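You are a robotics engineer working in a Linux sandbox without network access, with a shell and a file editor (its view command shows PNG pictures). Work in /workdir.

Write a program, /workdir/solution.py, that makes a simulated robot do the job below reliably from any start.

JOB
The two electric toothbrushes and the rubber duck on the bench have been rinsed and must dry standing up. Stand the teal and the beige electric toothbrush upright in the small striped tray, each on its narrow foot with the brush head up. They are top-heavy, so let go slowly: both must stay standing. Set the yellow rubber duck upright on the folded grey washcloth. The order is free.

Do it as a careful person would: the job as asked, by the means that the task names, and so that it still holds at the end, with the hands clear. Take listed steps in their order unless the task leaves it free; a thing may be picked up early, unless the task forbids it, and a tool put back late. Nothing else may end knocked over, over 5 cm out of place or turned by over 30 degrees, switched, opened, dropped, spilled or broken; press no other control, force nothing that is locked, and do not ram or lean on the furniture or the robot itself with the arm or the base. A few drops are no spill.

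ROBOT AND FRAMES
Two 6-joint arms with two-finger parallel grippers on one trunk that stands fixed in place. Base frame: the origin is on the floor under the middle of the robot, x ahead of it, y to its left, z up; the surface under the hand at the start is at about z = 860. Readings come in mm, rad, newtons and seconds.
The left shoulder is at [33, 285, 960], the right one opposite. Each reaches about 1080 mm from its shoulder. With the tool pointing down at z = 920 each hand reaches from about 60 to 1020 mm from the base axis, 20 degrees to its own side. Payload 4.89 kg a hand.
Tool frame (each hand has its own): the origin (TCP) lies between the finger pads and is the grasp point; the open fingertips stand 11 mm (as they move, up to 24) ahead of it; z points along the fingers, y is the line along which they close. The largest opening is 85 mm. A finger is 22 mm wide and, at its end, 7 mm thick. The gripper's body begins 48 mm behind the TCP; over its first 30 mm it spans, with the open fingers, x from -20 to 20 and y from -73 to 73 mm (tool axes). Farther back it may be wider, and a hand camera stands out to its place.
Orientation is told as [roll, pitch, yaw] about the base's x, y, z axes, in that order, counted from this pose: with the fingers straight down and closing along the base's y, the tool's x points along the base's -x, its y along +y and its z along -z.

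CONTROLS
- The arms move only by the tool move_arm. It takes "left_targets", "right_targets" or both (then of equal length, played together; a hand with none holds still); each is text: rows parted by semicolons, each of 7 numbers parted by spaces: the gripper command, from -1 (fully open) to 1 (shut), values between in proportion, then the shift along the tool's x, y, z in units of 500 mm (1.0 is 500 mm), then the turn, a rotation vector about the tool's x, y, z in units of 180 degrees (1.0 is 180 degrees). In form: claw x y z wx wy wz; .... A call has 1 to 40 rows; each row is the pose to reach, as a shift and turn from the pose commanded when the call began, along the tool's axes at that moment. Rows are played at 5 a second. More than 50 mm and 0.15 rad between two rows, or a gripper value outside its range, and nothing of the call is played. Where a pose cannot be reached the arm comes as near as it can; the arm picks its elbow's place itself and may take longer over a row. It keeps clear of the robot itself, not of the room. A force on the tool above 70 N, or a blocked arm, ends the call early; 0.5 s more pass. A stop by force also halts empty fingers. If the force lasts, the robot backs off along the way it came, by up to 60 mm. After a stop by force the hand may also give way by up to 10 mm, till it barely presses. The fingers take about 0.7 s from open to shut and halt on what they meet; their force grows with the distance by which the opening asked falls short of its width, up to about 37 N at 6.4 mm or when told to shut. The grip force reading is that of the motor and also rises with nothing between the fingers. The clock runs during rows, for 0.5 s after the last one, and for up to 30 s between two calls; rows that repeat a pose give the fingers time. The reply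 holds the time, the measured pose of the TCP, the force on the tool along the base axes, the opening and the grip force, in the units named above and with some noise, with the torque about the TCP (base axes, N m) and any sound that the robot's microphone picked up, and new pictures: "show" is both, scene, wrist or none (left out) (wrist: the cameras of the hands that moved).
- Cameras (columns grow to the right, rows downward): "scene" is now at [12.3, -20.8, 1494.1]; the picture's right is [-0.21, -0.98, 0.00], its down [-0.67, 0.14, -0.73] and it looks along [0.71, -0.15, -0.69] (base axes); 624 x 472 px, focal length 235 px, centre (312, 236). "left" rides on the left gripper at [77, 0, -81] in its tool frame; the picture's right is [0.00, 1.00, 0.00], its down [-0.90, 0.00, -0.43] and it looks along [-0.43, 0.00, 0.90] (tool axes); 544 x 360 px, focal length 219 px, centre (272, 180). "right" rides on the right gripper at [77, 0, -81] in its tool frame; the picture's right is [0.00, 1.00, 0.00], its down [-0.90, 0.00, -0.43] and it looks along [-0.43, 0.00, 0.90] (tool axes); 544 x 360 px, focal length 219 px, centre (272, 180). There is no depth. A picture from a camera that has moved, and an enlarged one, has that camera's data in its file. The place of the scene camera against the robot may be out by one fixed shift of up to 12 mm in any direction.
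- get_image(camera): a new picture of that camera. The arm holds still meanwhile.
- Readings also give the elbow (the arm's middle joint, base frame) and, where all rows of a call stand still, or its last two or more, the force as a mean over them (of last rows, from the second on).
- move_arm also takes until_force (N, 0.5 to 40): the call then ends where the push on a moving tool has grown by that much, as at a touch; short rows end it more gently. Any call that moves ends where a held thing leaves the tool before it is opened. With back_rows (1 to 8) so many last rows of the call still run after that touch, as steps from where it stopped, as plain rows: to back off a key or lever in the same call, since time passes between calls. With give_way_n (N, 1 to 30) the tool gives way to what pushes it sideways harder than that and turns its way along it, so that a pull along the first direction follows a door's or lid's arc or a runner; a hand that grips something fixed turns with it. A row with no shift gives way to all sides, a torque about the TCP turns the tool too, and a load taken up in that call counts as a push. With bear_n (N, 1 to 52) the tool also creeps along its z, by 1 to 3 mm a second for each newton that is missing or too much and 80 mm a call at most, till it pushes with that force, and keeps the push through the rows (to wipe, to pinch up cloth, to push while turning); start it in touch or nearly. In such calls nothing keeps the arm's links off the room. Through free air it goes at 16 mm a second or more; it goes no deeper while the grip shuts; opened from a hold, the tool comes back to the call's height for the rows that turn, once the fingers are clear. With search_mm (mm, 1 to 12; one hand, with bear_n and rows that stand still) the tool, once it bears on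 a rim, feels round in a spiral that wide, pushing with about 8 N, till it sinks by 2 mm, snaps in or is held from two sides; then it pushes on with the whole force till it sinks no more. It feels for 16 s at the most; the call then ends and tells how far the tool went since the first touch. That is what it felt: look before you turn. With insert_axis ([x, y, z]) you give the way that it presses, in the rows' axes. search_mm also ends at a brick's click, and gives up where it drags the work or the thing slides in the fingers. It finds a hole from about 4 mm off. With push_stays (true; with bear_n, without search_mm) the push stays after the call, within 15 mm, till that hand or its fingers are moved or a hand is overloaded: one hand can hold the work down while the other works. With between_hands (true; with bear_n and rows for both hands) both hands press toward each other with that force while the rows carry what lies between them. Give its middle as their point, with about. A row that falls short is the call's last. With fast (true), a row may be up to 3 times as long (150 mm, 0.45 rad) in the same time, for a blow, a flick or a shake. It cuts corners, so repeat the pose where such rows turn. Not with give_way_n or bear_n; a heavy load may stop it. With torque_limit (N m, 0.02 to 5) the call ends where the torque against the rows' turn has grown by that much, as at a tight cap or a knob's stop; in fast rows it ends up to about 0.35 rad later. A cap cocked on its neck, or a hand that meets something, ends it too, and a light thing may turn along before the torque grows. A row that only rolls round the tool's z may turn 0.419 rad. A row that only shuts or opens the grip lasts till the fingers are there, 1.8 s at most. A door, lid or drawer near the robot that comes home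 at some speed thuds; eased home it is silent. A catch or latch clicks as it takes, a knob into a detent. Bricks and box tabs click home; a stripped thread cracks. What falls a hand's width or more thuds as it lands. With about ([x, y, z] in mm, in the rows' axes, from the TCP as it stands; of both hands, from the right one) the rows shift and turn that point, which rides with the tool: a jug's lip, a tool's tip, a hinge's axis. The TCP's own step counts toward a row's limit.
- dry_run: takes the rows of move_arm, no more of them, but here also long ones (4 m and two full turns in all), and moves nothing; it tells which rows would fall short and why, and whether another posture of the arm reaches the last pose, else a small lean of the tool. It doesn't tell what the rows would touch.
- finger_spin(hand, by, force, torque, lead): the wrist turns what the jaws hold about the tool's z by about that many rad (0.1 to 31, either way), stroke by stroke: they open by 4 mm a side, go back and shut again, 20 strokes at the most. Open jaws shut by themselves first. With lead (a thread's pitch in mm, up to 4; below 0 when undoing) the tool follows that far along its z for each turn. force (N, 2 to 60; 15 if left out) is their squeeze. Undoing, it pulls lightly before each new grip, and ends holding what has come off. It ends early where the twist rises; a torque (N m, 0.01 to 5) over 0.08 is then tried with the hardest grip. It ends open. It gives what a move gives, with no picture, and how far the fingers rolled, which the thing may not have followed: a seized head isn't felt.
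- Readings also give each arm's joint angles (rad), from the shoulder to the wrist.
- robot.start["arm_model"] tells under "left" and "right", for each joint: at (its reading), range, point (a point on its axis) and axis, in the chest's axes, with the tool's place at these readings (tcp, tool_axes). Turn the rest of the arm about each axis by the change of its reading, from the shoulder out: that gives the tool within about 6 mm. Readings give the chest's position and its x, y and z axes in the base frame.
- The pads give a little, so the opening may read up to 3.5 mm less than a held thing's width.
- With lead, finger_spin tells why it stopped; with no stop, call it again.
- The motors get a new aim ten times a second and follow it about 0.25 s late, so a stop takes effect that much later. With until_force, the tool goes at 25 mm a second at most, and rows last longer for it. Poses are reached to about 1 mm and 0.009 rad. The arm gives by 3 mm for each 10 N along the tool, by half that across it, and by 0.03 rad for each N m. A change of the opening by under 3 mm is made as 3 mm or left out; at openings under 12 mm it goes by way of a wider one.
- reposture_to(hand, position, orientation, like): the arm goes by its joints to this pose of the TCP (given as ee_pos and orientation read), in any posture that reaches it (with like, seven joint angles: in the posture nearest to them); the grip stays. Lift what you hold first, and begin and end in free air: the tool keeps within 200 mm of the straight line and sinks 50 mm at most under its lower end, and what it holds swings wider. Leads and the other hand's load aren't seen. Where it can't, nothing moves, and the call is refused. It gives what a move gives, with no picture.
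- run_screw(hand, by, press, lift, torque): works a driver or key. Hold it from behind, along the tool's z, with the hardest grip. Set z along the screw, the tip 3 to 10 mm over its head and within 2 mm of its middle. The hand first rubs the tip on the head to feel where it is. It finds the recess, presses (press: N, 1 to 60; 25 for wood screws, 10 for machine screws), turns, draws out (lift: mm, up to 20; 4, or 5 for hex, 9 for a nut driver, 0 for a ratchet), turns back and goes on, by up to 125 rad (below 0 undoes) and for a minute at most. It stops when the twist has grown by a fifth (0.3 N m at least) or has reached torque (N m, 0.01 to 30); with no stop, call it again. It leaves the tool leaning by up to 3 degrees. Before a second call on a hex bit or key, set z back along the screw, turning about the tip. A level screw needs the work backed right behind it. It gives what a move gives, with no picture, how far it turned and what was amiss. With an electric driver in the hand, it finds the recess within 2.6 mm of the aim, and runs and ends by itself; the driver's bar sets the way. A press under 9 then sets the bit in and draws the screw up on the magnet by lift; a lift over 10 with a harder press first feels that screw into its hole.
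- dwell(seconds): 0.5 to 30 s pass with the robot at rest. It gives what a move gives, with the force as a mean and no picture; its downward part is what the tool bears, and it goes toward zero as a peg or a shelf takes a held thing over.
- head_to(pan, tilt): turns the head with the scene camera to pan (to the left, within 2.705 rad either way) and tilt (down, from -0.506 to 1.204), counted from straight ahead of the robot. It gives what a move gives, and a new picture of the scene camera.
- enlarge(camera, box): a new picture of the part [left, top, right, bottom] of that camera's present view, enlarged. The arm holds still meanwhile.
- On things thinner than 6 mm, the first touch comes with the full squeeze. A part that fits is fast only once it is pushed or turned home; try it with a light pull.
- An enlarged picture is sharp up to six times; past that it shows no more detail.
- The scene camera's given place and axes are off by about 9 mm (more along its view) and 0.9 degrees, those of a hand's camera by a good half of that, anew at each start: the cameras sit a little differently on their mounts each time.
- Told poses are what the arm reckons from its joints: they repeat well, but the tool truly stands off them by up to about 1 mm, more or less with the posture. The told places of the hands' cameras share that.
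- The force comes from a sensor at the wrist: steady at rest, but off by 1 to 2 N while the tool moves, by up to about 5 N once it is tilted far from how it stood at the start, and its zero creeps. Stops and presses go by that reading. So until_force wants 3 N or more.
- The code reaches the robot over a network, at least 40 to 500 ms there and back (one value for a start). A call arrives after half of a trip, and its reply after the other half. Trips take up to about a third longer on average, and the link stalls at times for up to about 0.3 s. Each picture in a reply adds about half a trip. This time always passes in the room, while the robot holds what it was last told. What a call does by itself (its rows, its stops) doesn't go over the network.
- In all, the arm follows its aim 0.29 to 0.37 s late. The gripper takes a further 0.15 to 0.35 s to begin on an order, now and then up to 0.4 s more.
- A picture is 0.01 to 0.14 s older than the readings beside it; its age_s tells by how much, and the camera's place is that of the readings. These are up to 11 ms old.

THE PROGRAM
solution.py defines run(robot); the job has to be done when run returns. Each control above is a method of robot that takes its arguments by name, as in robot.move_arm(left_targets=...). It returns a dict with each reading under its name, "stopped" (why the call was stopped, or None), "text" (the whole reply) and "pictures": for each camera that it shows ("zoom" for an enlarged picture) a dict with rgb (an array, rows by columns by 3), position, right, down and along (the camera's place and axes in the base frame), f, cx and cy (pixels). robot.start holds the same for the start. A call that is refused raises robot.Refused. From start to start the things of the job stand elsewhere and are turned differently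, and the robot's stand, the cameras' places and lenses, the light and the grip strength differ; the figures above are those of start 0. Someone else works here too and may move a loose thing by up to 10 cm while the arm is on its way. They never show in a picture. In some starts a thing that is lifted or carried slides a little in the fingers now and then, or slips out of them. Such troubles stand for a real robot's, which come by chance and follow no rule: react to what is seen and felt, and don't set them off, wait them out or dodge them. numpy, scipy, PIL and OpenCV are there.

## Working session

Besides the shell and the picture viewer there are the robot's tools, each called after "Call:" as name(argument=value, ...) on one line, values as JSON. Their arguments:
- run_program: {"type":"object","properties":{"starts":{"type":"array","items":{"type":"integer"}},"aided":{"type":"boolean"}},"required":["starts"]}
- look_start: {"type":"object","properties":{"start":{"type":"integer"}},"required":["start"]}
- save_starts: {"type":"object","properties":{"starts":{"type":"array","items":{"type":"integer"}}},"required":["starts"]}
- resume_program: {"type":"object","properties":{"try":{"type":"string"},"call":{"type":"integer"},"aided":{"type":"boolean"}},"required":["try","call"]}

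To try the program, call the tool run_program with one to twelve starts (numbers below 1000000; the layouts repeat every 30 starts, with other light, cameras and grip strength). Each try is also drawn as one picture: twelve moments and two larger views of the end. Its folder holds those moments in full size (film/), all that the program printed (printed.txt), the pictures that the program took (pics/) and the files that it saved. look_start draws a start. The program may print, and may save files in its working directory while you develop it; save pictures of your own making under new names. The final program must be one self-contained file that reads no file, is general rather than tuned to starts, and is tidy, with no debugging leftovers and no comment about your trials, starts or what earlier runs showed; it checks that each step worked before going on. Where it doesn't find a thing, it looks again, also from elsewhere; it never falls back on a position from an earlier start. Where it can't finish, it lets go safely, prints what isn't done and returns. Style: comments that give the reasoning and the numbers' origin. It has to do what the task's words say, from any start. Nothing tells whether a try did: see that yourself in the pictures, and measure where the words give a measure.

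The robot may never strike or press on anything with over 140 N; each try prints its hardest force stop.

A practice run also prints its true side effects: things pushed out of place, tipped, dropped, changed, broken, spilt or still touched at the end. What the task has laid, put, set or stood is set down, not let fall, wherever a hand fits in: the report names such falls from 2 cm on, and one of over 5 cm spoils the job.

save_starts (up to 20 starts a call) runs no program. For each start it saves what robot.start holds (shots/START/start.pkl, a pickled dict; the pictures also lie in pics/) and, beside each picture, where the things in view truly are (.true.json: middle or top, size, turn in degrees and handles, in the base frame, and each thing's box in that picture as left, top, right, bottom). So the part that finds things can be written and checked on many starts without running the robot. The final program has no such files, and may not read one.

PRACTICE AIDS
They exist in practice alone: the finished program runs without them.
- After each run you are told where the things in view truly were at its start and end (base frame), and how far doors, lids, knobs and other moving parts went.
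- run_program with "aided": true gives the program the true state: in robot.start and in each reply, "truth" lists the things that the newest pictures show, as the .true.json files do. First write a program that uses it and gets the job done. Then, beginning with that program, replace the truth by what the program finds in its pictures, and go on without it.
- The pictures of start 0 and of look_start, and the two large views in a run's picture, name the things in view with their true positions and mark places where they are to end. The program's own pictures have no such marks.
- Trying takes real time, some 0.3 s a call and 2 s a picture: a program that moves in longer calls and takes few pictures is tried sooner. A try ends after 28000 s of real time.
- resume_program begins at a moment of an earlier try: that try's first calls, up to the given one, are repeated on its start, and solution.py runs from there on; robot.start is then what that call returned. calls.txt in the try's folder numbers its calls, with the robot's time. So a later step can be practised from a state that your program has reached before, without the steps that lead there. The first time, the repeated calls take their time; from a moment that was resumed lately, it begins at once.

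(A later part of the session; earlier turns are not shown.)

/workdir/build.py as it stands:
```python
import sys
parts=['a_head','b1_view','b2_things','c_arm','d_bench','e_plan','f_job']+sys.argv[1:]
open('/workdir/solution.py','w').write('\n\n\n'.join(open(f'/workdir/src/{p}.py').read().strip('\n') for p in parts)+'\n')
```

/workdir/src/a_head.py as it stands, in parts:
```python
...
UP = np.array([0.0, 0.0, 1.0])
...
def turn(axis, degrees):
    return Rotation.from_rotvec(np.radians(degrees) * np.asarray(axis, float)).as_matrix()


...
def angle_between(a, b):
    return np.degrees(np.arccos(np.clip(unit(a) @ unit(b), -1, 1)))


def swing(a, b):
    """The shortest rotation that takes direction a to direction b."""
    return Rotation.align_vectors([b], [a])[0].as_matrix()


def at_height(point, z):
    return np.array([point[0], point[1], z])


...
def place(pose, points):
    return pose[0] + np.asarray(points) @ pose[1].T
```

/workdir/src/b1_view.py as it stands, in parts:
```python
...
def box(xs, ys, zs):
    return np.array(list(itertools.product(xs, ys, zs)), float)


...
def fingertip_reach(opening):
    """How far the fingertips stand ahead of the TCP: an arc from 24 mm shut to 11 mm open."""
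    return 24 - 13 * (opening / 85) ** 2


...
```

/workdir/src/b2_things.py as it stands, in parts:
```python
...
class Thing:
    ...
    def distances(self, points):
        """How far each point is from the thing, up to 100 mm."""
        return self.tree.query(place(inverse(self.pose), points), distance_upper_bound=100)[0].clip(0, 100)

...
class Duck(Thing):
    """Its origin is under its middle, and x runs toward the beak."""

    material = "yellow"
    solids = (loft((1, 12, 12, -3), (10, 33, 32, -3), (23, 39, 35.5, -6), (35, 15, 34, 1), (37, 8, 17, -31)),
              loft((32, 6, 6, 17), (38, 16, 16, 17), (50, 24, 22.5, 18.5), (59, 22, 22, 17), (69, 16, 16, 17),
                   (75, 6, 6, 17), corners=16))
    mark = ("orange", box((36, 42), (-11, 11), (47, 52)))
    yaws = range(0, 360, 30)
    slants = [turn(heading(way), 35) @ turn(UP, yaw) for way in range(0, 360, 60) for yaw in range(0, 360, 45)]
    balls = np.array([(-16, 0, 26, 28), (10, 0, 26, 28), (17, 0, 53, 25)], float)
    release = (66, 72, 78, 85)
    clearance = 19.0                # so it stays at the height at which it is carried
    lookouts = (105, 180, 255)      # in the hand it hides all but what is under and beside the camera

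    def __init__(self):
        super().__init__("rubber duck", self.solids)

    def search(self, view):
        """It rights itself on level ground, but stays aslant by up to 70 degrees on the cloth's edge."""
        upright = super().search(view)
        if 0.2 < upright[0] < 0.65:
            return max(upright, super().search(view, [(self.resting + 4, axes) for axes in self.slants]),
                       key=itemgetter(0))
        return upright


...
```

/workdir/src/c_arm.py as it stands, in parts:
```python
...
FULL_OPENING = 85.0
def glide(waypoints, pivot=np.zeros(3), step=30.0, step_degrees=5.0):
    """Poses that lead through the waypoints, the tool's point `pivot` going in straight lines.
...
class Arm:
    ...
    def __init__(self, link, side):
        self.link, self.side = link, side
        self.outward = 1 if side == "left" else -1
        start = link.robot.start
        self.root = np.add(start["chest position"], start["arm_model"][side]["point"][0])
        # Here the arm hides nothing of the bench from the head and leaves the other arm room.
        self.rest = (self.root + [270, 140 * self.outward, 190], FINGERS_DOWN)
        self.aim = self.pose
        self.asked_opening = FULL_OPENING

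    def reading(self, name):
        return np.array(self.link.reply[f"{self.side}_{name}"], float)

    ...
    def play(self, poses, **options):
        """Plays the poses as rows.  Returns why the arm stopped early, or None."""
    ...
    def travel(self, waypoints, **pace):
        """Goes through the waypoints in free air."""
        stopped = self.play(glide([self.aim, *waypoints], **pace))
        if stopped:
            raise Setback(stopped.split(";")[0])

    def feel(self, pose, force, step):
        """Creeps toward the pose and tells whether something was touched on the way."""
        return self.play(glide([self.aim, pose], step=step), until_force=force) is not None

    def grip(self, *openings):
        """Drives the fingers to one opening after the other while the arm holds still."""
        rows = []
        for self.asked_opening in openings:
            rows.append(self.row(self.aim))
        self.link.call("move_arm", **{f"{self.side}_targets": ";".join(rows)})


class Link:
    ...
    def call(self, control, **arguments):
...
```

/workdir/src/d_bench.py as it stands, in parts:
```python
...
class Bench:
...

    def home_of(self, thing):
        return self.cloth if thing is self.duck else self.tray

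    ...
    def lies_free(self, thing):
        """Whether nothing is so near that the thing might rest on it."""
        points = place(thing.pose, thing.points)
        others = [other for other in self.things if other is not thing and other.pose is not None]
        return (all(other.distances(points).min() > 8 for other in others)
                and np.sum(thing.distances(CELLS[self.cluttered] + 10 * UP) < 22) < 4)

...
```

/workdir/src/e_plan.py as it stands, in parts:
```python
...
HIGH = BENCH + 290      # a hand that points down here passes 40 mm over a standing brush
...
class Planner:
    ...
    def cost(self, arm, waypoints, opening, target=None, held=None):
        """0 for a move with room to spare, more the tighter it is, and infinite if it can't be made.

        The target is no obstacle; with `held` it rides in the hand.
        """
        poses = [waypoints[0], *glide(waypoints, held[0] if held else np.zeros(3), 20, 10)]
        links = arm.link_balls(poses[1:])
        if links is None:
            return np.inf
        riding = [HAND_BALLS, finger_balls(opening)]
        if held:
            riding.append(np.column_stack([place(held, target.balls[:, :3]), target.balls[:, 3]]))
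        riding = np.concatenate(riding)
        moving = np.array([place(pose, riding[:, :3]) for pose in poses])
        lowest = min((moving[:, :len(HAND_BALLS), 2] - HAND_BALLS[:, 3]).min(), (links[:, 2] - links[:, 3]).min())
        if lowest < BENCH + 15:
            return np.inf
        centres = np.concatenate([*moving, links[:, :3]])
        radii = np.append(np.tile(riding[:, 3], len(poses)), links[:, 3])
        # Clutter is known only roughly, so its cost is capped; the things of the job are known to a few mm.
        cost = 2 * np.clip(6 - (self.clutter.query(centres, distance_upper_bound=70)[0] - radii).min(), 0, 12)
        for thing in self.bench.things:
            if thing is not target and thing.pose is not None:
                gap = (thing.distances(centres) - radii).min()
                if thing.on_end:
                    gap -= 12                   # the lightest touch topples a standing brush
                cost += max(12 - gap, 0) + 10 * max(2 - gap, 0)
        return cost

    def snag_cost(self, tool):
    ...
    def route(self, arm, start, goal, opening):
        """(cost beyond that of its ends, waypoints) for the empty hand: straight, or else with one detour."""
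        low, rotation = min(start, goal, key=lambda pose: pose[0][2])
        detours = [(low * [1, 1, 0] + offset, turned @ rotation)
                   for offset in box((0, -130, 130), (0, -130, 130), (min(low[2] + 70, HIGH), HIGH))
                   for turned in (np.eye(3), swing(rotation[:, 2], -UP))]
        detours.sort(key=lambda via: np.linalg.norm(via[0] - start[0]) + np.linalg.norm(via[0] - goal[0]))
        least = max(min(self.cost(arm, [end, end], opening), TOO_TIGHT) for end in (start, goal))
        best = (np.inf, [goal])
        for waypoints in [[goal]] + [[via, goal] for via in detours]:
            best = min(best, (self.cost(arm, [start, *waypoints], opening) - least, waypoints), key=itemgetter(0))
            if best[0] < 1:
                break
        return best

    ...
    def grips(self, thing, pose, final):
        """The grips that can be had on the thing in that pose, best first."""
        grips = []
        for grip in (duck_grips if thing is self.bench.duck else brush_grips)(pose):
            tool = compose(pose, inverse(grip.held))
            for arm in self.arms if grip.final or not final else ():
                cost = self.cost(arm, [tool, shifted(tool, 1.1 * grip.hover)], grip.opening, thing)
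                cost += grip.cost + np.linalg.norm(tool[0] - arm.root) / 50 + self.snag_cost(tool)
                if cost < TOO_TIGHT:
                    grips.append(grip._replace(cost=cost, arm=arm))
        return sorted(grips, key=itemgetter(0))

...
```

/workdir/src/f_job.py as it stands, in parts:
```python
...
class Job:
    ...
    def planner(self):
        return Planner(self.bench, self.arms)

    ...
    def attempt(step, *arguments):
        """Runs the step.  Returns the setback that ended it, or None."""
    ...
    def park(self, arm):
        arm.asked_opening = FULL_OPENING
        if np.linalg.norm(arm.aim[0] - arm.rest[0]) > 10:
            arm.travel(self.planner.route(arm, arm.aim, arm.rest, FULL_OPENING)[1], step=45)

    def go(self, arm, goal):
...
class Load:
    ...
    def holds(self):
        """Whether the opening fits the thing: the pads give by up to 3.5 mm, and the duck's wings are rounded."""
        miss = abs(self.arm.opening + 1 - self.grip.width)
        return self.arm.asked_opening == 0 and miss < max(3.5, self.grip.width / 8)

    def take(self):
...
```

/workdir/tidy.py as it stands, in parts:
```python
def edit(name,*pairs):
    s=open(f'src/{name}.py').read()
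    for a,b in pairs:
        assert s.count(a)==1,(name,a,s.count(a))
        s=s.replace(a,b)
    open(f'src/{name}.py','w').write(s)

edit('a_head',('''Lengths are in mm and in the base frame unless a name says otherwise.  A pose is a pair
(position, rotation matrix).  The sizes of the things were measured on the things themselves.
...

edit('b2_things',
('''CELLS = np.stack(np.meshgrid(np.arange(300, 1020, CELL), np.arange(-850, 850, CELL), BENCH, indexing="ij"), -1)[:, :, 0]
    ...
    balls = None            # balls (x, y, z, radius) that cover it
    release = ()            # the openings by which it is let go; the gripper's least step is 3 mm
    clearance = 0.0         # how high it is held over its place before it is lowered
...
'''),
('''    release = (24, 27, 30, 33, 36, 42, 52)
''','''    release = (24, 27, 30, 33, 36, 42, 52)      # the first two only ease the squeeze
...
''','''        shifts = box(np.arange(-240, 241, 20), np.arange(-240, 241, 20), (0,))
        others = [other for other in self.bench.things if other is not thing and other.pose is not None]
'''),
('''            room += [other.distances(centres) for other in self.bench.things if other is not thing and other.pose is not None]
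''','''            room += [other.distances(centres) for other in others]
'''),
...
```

```bash
cd /workdir && cat t_plan.py; cat > ed5.py <<'E'
exec(open('tidy.py').read().split("edit('a_head'")[0])
edit('b2_things',
('''    release = ()   ''','''    leeway = 0.0            # by how much the opening may differ from the width at which it is held
    release = ()   '''),
('''    release = (24, 27''','''    leeway = 1.8                                # less than the tray's wall is thick
    release = (24, 27'''),
('''    release = (66, 72''','''    leeway = 6.0                    # wings and head are rounded
    release = (66, 72'''))
edit('d_bench',
('''    def home_of(self, thing):
''','''    def others(self, thing):
        """The other things of the job, as far as it is known where they are."""
        return [other for other in self.things if other is not thing and other.pose is not None]

    def home_of(self, thing):
'''),
('''        others = [other for other in self.things if other is not thing and other.pose is not None]
        return (all(other.distances(points).min() > 8 for other in others)
''','''        return (all(other.distances(points).min() > 8 for other in self.others(thing))
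'''))
edit('e_plan',
('''        for thing in self.bench.things:
            if thing is not target and thing.pose is not None:
                gap = (thing.distances(centres) - radii).min()
                if thing.on_end:
                    gap -= 12                   # the lightest touch topples a standing brush
                cost += max(12 - gap, 0) + 10 * max(2 - gap, 0)
        return cost
''','''        for thing in self.bench.others(target):
            gap = (thing.distances(centres) - radii).min()
            if thing.on_end:
                gap -= 12                       # the lightest touch topples a standing brush
            cost += max(12 - gap, 0) + 10 * max(2 - gap, 0)
        return cost

    def pinches(self, grip, thing, tool):
        """Whether the fingers would shut on something else too, like the tray's wall beside a fallen brush."""
        across = np.arange(-grip.opening / 2, grip.opening / 2 + 1, 2)
        between = box((-14, -7, 0, 7, 14), across, fingertip_reach(grip.width) - np.array([5, 12, 19]))
        return any(other.distances(place(tool, between)).min() < 3 for other in self.bench.others(thing))
'''),
('''            for arm in self.arms if grip.final or not final else ():
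''','''            if (final and not grip.final) or self.pinches(grip, thing, tool):
                continue
            for arm in self.arms:
'''),
('''        others = [other for other in self.bench.things if other is not thing and other.pose is not None]
''',''),
('for other in others]','for other in self.bench.others(thing)]'),
('''        detours = [(low * [1, 1, 0] + offset, turned @ rotation)
                   for offset in box((0, -130, 130), (0, -130, 130), (min(low[2] + 70, HIGH), HIGH))
                   for turned in (np.eye(3), swing(rotation[:, 2], -UP))]
''','''        turns = [np.eye(3), swing(rotation[:, 2], -UP)]
        if angle_between(start[1][:, 1], goal[1][:, 1]) > 100:      # the wrist may have to go the long way round
            turns += [turn(UP, 90) @ turns[1], turn(UP, -90) @ turns[1]]
        detours = [(low * [1, 1, 0] + offset, turned @ rotation) for turned in turns
                   for offset in box((0, -130, 130), (0, -130, 130), (min(low[2] + 70, HIGH), HIGH))]
'''))
edit('c_arm',
('''        self.aim = self.pose
        self.asked_opening = FULL_OPENING
''','''        self.posture = self.reading("joint angles")
        self.aim = self.pose
        self.asked_opening = FULL_OPENING
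'''),
('''    def feel(self''','''    def unwind(self):
        """Goes to rest by its joints.  On such a way the tool may sink by 50 mm, so it keeps that much higher."""
        over_rest = self.rest[0] + 50 * UP
        self.play(glide([self.aim, (at_height(self.aim[0], over_rest[2]), self.aim[1])]))
        self.link.call("reposture_to", hand=self.side, position=over_rest.tolist(), orientation=[0, 0, 0],
                       like=self.posture.tolist())
        self.aim = self.pose
        self.travel([self.rest])

    def feel(self'''))
edit('f_job',
('''            arm.travel(self.planner.route(arm, arm.aim, arm.rest, FULL_OPENING)[1], step=45)
''','''            cost, waypoints = self.planner.route(arm, arm.aim, arm.rest, FULL_OPENING)
            if np.isinf(cost) or self.attempt(partial(arm.travel, step=45), waypoints):
                arm.unwind()
'''),
('''        """Whether the opening fits the thing: the pads give by up to 3.5 mm, and the duck's wings are rounded."""
        miss = abs(self.arm.opening + 1 - self.grip.width)
        return self.arm.asked_opening == 0 and miss < max(3.5, self.grip.width / 8)
''','''        """Whether the opening fits the thing, on whose hard skin the pads give by 0.8 mm."""
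        return self.arm.asked_opening == 0 and abs(self.arm.opening + 0.8 - self.grip.width) < self.thing.leeway
'''))
E
python3 ed5.py; awk 'length>115{print FILENAME": "FNR}' src/[a-f]*.py; grep -B3 -A3 "s 72 opening 26.[45]" runs/*/log.txt | cut -c1-150 | head -30
```

```text
import pickle,sys,time,json
exec(open('solution.py').read().split('# ======================= DEV')[0])
import data
np.set_printoptions(precision=0,suppress=True)
class R: Refused=KeyError
def setup(n):
    r=R(); r.start=pickle.load(open(f'shots/{n}/start.pkl','rb')); job=Job(r); B=job.bench; W={}
    for c in('scene','left','right'): W.update(data.parse(json.load(open(f'shots/{n}/pics/000_{c}.true.json'))['things'],W))
    for k,t in zip(('duck','beige','teal','tray','cloth'),B.things):
        if k in W: t.pose=(W[k][0]-75*unit(np.array([1,0,.03])),swing(UP,[1,0,.03])) if k in('teal','beige') else (at_height(W[k][0],860),turn(UP,W[k][1]))
    B.cluttered[:]=False; B.on_bench=CELLS[...,0]>W['teal'][0][0]-211+18
    for a in job.arms:
        v=B.hand_view(a,r.start['pictures'][a.side]); v.hide([place(t.pose,s) for t in B.things for s in t.bulk]); B.map_clutter(v); a.aim=a.rest
    return job
gs=lambda g:f'{g.arm.side[0]}{g.cost:.0f} L{np.degrees(np.arcsin(-g.held[1][2,2].clip(-1,1))):.0f} o{g.opening:.0f} s{inverse(g.held)[0][2]+12*g.held[1][2,2]:.0f}'
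def solve(job,t):
    s=''
    for _ in range(3):
        p=job.planner; c,g=p.direct(t,t.pose)
        if g is None or g.cost>COMFORTABLE:
            rc,rg,pose=p.relay(t)
            if g is None and rg is None: return s+' FAIL'
            if g is None or rc<c-20: s+=f' relay{rc:.0f} {gs(rg)} {(place(pose,t.middle)-t.centre)[:2]} {bearing(pose[1][:,2]):.0f}'; t.pose=pose; continue
        d=p.delivery(g,t,shifted(compose(t.pose,inverse(g.held)),LIFT*UP)); t.pose=compose(d[2],g.held)
        return s+f' {c:.0f}={gs(g)}+{d[0]:.0f} h{bearing(d[2][1][:,1])-90:.0f} e{p.brink.query(place(d[1],g.held[0])[:2])[0]+18:.0f}'
    return s+' LOOP'
def one(n):
    job=setup(n); t0=time.time()
    return f'{n} '+' |'.join(solve(job,t) for t in job.bench.things[:3])+' %.0fs'%(time.time()-t0)
if __name__=='__main__':
    from multiprocessing import Pool
    for s in Pool(4).imap(one,map(int,sys.argv[1:] or range(30))): print(s)
runs/017_start73/log.txt-117 J.look_down_on 0.1s duck [-0 -1 -0] -3 | beige [0 2 0] 0.0 | teal [ 1 -1 4] 0.5 | tray [-1 -1 0] 1 | cloth [-3 -4 0] -1 m
runs/017_start73/log.txt-121 B.triangulate 0.0s teal [ 1 -1 2] 0.7 z 875
runs/017_start73/log.txt-121 J.gauge 0.2s teal [ 1 -0 4] 2.0 z 876
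runs/017_start73/log.txt:128 L.take 0.1s left cost 20 lean 40 open 60 s 72 opening 26.5
runs/017_start73/log.txt-130 J.still_there 1.4s tray [-1 -0 0] 0 True
runs/017_start73/log.txt-132 J.still_there 0.0s tray [-1 0 0] 0 True
runs/017_start73/log.txt-133 L.measure 0.1s teal [-3 4 5] 5.9 -> teal [-0 -0 -1] 0.2
--
runs/020_start61/log.txt-177 B.survey 0.2s duck [-1 -1 -0] -1 | beige [-2 -4 -0] 0.2 | teal [-2 -0 5] 2.3 | tray [-2 1 0] 0 | cloth [-3 2 0] 1
runs/020_start61/log.txt-179 J.look_down_on 0.1s duck [-1 -1 -0] -0 | beige [-1 -3 -0] 0.7 | teal [-3 -1 5] 2.3 | tray [-1 0 0] 0 | cloth [-3 2 0] 1 m
runs/020_start61/log.txt-180 J.gauge 0.0s teal [-2 -0 4] 2.5 z 876
runs/020_start61/log.txt:188 L.take 0.1s left cost 25 lean 30 open 60 s 72 opening 26.4
runs/020_start61/log.txt-190 J.still_there 1.1s tray [0 1 0] 1 True
runs/020_start61/log.txt-192 J.still_there 0.0s tray [0 1 0] 1 True
runs/020_start61/log.txt-193 L.measure 0.1s teal [2 4 0] 2.4 -> teal [ 0 1 -0] 0.4
--
runs/020_start64/log.txt-132 J.look_down_on 0.1s duck [-2 -2 -0] -0 | beige [-1 -2 -0] 0.2 | teal [ 1 -0 -0] 1.7 | tray [0 1 0] 1 | cloth [-4 1 0] 1 m
runs/020_start64/log.txt-136 T.triangulate 0.0s teal [0 0 0] 0.6 z 877 tilt 88
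runs/020_start64/log.txt-136 J.gauge 0.2s teal [-0 0 -0] 0.1 z 876
runs/020_start64/log.txt:143 L.take 0.1s left cost 14 lean 40 open 60 s 72 opening 26.4
runs/020_start64/log.txt-   # 144 STOP stopped in row 1 (left hand): the held thing left the tool; the commanded pose is now the 
runs/020_start64/log.txt-# 146 Setback: stopped in row 1 (left hand): the held thing left the tool.
runs/020_start64/log.txt-150 B.survey 0.6s duck [-2 -2 -0] -0 | beige [-1 -2 -0] 0.2 | teal [ 6 2 -0] 1.8 | tray [0 1 0] 1 | cloth [-4 1 0] 1
```

```bash
cd /workdir && ls && python3 build.py && wc -l solution.py src/*.py && awk 'length>115' src/[a-f]*.py
```

```text
__pycache__
base_exp.py
build.py
col.py
col2.py
colours.pkl
data.py
ed1.py
ed2.py
ed3.py
ed4.py
ed5.py
kin.py
mont.py
pics
runs
shots
show.py
show2.py
solution.py
src
src_bak1
src_bak2
src_bak3
src_bak4
start0
t1.py
t_ba.py
t_cal.py
t_cal2.py
t_cal3.py
t_cloth.py
t_cls.py
t_duck.py
t_fallen.py
t_false.py
t_find.py
t_hand.py
t_meas.py
t_plan.py
t_prof.py
t_reg.py
t_route.py
t_search.py
t_snap.py
t_tilt.py
t_tilt2.py
t_tray.py
t_tray2.py
t_tray3.py
t_tray4.py
t_tray5.py
t_tray6.py
t_tray7.py
t_wood.py
tab.py
tidy.py
v
  1617 solution.py
    81 src/a_head.py
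   228 src/b1_view.py
   389 src/b2_things.py
   171 src/c_arm.py
   184 src/d_bench.py
   247 src/e_plan.py
   313 src/f_job.py
   147 src/x_aided.py
    84 src/y_dev.py
    16 src/z_drop.py
    23 src/z_duck.py
    20 src/z_ends.py
    15 src/z_lean.py
    24 src/z_weigh.py
  3559 total
```

```bash
cd /workdir && cat src/a_head.py src/c_arm.py
```

```text
"""Stand two electric toothbrushes in the striped tray and set the rubber duck on the washcloth.

For each thing in turn: the head looks over the bench, a hand looks down on the thing, the planner
picks the arm and grip that leave most room, and the hand takes the thing, looks at its place once
more, sets it down by feel and sees that it stands.  A thing that can't be had in a grip fit for
setting it down is first laid where it can.  When a step fails, the hand lets go safely and all
begins anew with a look over the bench.

Lengths are in mm and in the base frame unless a name says otherwise.  A pose is a pair
(position, rotation matrix).  Sizes and colours are those measured on the things themselves.
"""
import copy
import itertools
from collections import namedtuple
from functools import partial
from operator import itemgetter

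import cv2
import numpy as np
from scipy import ndimage, optimize
from scipy.spatial import ConvexHull, cKDTree
from scipy.spatial.transform import Rotation

BENCH = 860.0
UP = np.array([0.0, 0.0, 1.0])
FINGERS_DOWN = np.diag([-1.0, 1.0, -1.0])       # the tool's axes at orientation [0, 0, 0]


class Setback(Exception):
    """A step did not work out; the caller looks again and decides anew."""


class DeadEnd(Setback):
    """A setback that another try will hardly mend."""


def unit(vector):
    return vector / np.linalg.norm(vector, axis=-1, keepdims=True)


def turn(axis, degrees):
    return Rotation.from_rotvec(np.radians(degrees) * np.asarray(axis, float)).as_matrix()


def heading(degrees):
    return np.array([np.cos(np.radians(degrees)), np.sin(np.radians(degrees)), 0.0])


def bearing(vector):
    return np.degrees(np.arctan2(vector[1], vector[0]))


def angle_between(a, b):
    return np.degrees(np.arccos(np.clip(unit(a) @ unit(b), -1, 1)))


def swing(a, b):
    """The shortest rotation that takes direction a to direction b."""
    return Rotation.align_vectors([b], [a])[0].as_matrix()


def at_height(point, z):
    return np.array([point[0], point[1], z])


def shifted(pose, shift):
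    return pose[0] + shift, pose[1]


def compose(outer, inner):
    return outer[0] + outer[1] @ inner[0], outer[1] @ inner[1]


def inverse(pose):
    return -pose[1].T @ pose[0], pose[1].T


def place(pose, points):
    return pose[0] + np.asarray(points) @ pose[1].T


# ---------------------------------------------------------------------------------------------
# The arms
# ---------------------------------------------------------------------------------------------

# Link lengths, worked out from the joint points in robot.start["arm_model"].
UPPER_ARM, FOREARM, WRIST_INSET, WRIST_LINK, WRIST_TO_TCP = 425.0, 392.0, 134.0, 100.0, 242.0
FULL_OPENING = 85.0


def glide(waypoints, pivot=np.zeros(3), step=30.0, step_degrees=5.0):
    """Poses that lead through the waypoints, the tool's point `pivot` going in straight lines.

    The steps stay under move_arm's limits of 50 mm and 8.6 degrees a row.
    """
    poses = []
    for (p0, r0), (p1, r1) in zip(waypoints, waypoints[1:]):
        twist = Rotation.from_matrix(r0.T @ r1).as_rotvec()
        a, b = p0 + r0 @ pivot, p1 + r1 @ pivot
        angle = np.linalg.norm(twist)
        length = np.linalg.norm(b - a) + angle * np.linalg.norm(pivot)
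        count = int(max(length / step, np.degrees(angle) / step_degrees)) + 1
        shares = np.arange(1, count + 1) / count
        for share, r in zip(shares, r0 @ Rotation.from_rotvec(np.outer(shares, twist)).as_matrix()):
            poses.append((a + share * (b - a) - r @ pivot, r))
    return poses


def finger_balls(opening):
    """Balls (x, y, z, radius; tool frame) that cover the fingers and their links."""
    tip = fingertip_reach(opening)
    balls = [(x, out, z, radius) for x in (-7, 0, 7) for out, z, radius in ((4, tip - 4, 5), (5, tip - 14, 6))]
    balls += [(0, 4, -8, 13), (0, 13, -30, 19), (0, 12, -55, 22)]
    return np.array([(x, side * (opening / 2 + out), z, r) for side in (-1, 1) for x, out, z, r in balls])


# Balls that cover the gripper's body, the box on its back, the hand camera and the last joint.
HAND_BALLS = np.array([(0, -20, -68, 24), (0, 20, -68, 24), (0, 0, -105, 43), (0, 0, -145, 44),
                       (0, 0, -190, 46), (0, 0, -242, 54), (0, 0, -270, 48), (-42, 0, -110, 34),
                       (55, 0, -95, 14), (84, 0, -93, 23)], float)


class Arm:
    """One arm: its kinematics, and its moves in terms of absolute poses."""

    def __init__(self, link, side):
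        self.link, self.side = link, side
        self.outward = 1 if side == "left" else -1
        start = link.robot.start
        self.root = np.add(start["chest position"], start["arm_model"][side]["point"][0])
        # Here the arm hides nothing of the bench from the head and leaves the other arm room.
        self.rest = (self.root + [270, 140 * self.outward, 190], FINGERS_DOWN)
        self.posture = self.reading("joint angles")
        self.aim = self.pose
        self.asked_opening = FULL_OPENING

    def reading(self, name):
        return np.array(self.link.reply[f"{self.side}_{name}"], float)

    @property
    def pose(self):
        rotation = Rotation.from_euler("xyz", self.reading("orientation")).as_matrix()
        return self.reading("ee_pos"), rotation @ FINGERS_DOWN

    @property
    def opening(self):
        return float(self.reading("opening"))

    def link_balls(self, poses):
        """Balls that cover wrist and forearm in each pose; None if a pose is out of easy reach.

        This is the closed-form inverse kinematics for the posture that the arm starts in
        (elbow up, wrist not flipped), which it keeps under move_arm.
        """
        p, r = np.array([pose[0] for pose in poses]), np.array([pose[1] for pose in poses])
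        wrist = p - WRIST_TO_TCP * r[:, :, 2]
        offset = wrist - self.root
        radius = np.hypot(offset[:, 0], offset[:, 1])
        if radius.min() < 230 or np.hypot(wrist[:, 0], wrist[:, 1]).min() < 260:
            return None                                 # too near its own shoulder or the trunk
        pan = np.arctan2(offset[:, 1], offset[:, 0]) + self.outward * np.arcsin(WRIST_INSET / radius)
        ahead = np.stack([np.cos(pan), np.sin(pan), 0 * pan], 1)
        across = np.cross(UP, ahead)
        link = np.cross(r[:, :, 2], across)
        if np.linalg.norm(link, axis=1).min() < 0.3:
            return None                                 # within 17 degrees of the wrist's dead point
        link = unit(link)
        knuckle = wrist - WRIST_LINK * link
        out, rise = np.sum((knuckle - self.root) * ahead, 1), knuckle[:, 2] - self.root[2]
        span = np.hypot(out, rise)
        if span.max() > UPPER_ARM + FOREARM - 14 or span.min() < 240:
            return None                                 # elbow nearly straight or folded
        roll = np.arctan2(np.sum(r[:, :, 1] * link, 1), -np.sum(r[:, :, 0] * link, 1))
        if np.abs(np.unwrap(roll)).max() > 2.9:
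            return None                                 # the last joint ends at 3.05 rad
        slope = np.arctan2(rise, out) + np.arccos(
            (UPPER_ARM ** 2 + span ** 2 - FOREARM ** 2) / (2 * UPPER_ARM * span))
        elbow = self.root + UPPER_ARM * (np.cos(slope)[:, None] * ahead + np.sin(slope)[:, None] * UP)
        cuff = knuckle + self.outward * WRIST_INSET * across
        centres = [(wrist + knuckle) / 2, knuckle, (knuckle + cuff) / 2]
        centres += [cuff + share * (elbow - cuff) for share in np.linspace(0, 0.75, 7)]
        centres = np.concatenate(centres)
        return np.column_stack([centres, np.full(len(centres), 56.0)])

    def row(self, pose):
        """The pose and the opening asked for as a row of move_arm."""
        shift, rotation = compose(inverse(self.aim), pose)
        claw = 1 - 2 * self.asked_opening / FULL_OPENING
        values = [claw, *(shift / 500), *(Rotation.from_matrix(rotation).as_rotvec() / np.pi)]
        return " ".join(f"{value:.6f}" for value in values)

    def play(self, poses, **options):
        """Plays the poses as rows.  Returns why the arm stopped early, or None."""
        for first in range(0, len(poses), 40):
            part = poses[first:first + 40]
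            rows = ";".join(self.row(pose) for pose in part)
            stopped = self.link.call("move_arm", **{f"{self.side}_targets": rows}, **options)["stopped"]
            # Rows count from the commanded pose, which is not told.  The reading scatters round it
            # by 1 mm and 0.009 rad, so it only nudges the estimate, unless the move fell short.
            error = compose(inverse(part[-1]), self.pose)
            twist = Rotation.from_matrix(error[1]).as_rotvec()
            miss = max(np.linalg.norm(error[0]) / 4, np.linalg.norm(twist) / 0.02)
            if stopped or miss > 1:
                self.aim = self.pose
            else:
                self.aim = compose(part[-1], (0.4 * error[0], Rotation.from_rotvec(0.2 * twist).as_matrix()))
            if stopped or miss > 3:
                return stopped or f"the {self.side} arm fell short"
        return None

    def travel(self, waypoints, **pace):
        """Goes through the waypoints in free air."""
        stopped = self.play(glide([self.aim, *waypoints], **pace))
        if stopped:
            raise Setback(stopped.split(";")[0])

    def unwind(self):
        """Goes to rest by its joints.  On such a way the tool may sink by 50 mm, so it keeps that much higher."""
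        over_rest = self.rest[0] + 50 * UP
        self.play(glide([self.aim, (at_height(self.aim[0], over_rest[2]), self.aim[1])]))
        self.link.call("reposture_to", hand=self.side, position=over_rest.tolist(), orientation=[0, 0, 0],
                       like=self.posture.tolist())
        self.aim = self.pose
        self.travel([self.rest])

    def feel(self, pose, force, step):
        """Creeps toward the pose and tells whether something was touched on the way."""
        return self.play(glide([self.aim, pose], step=step), until_force=force) is not None

    def grip(self, *openings):
        """Drives the fingers to one opening after the other while the arm holds still."""
        rows = []
        for self.asked_opening in openings:
            rows.append(self.row(self.aim))
        self.link.call("move_arm", **{f"{self.side}_targets": ";".join(rows)})


class Link:
    """The robot together with its latest reply."""

    def __init__(self, robot):
        self.robot, self.reply = robot, dict(robot.start)

    def call(self, control, **arguments):
        try:
            reply = getattr(self.robot, control)(**arguments)
        except self.robot.Refused as refusal:
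            raise Setback(f"{control} was refused: {refusal}") from refusal
        self.reply.update(reply)
        return reply
```

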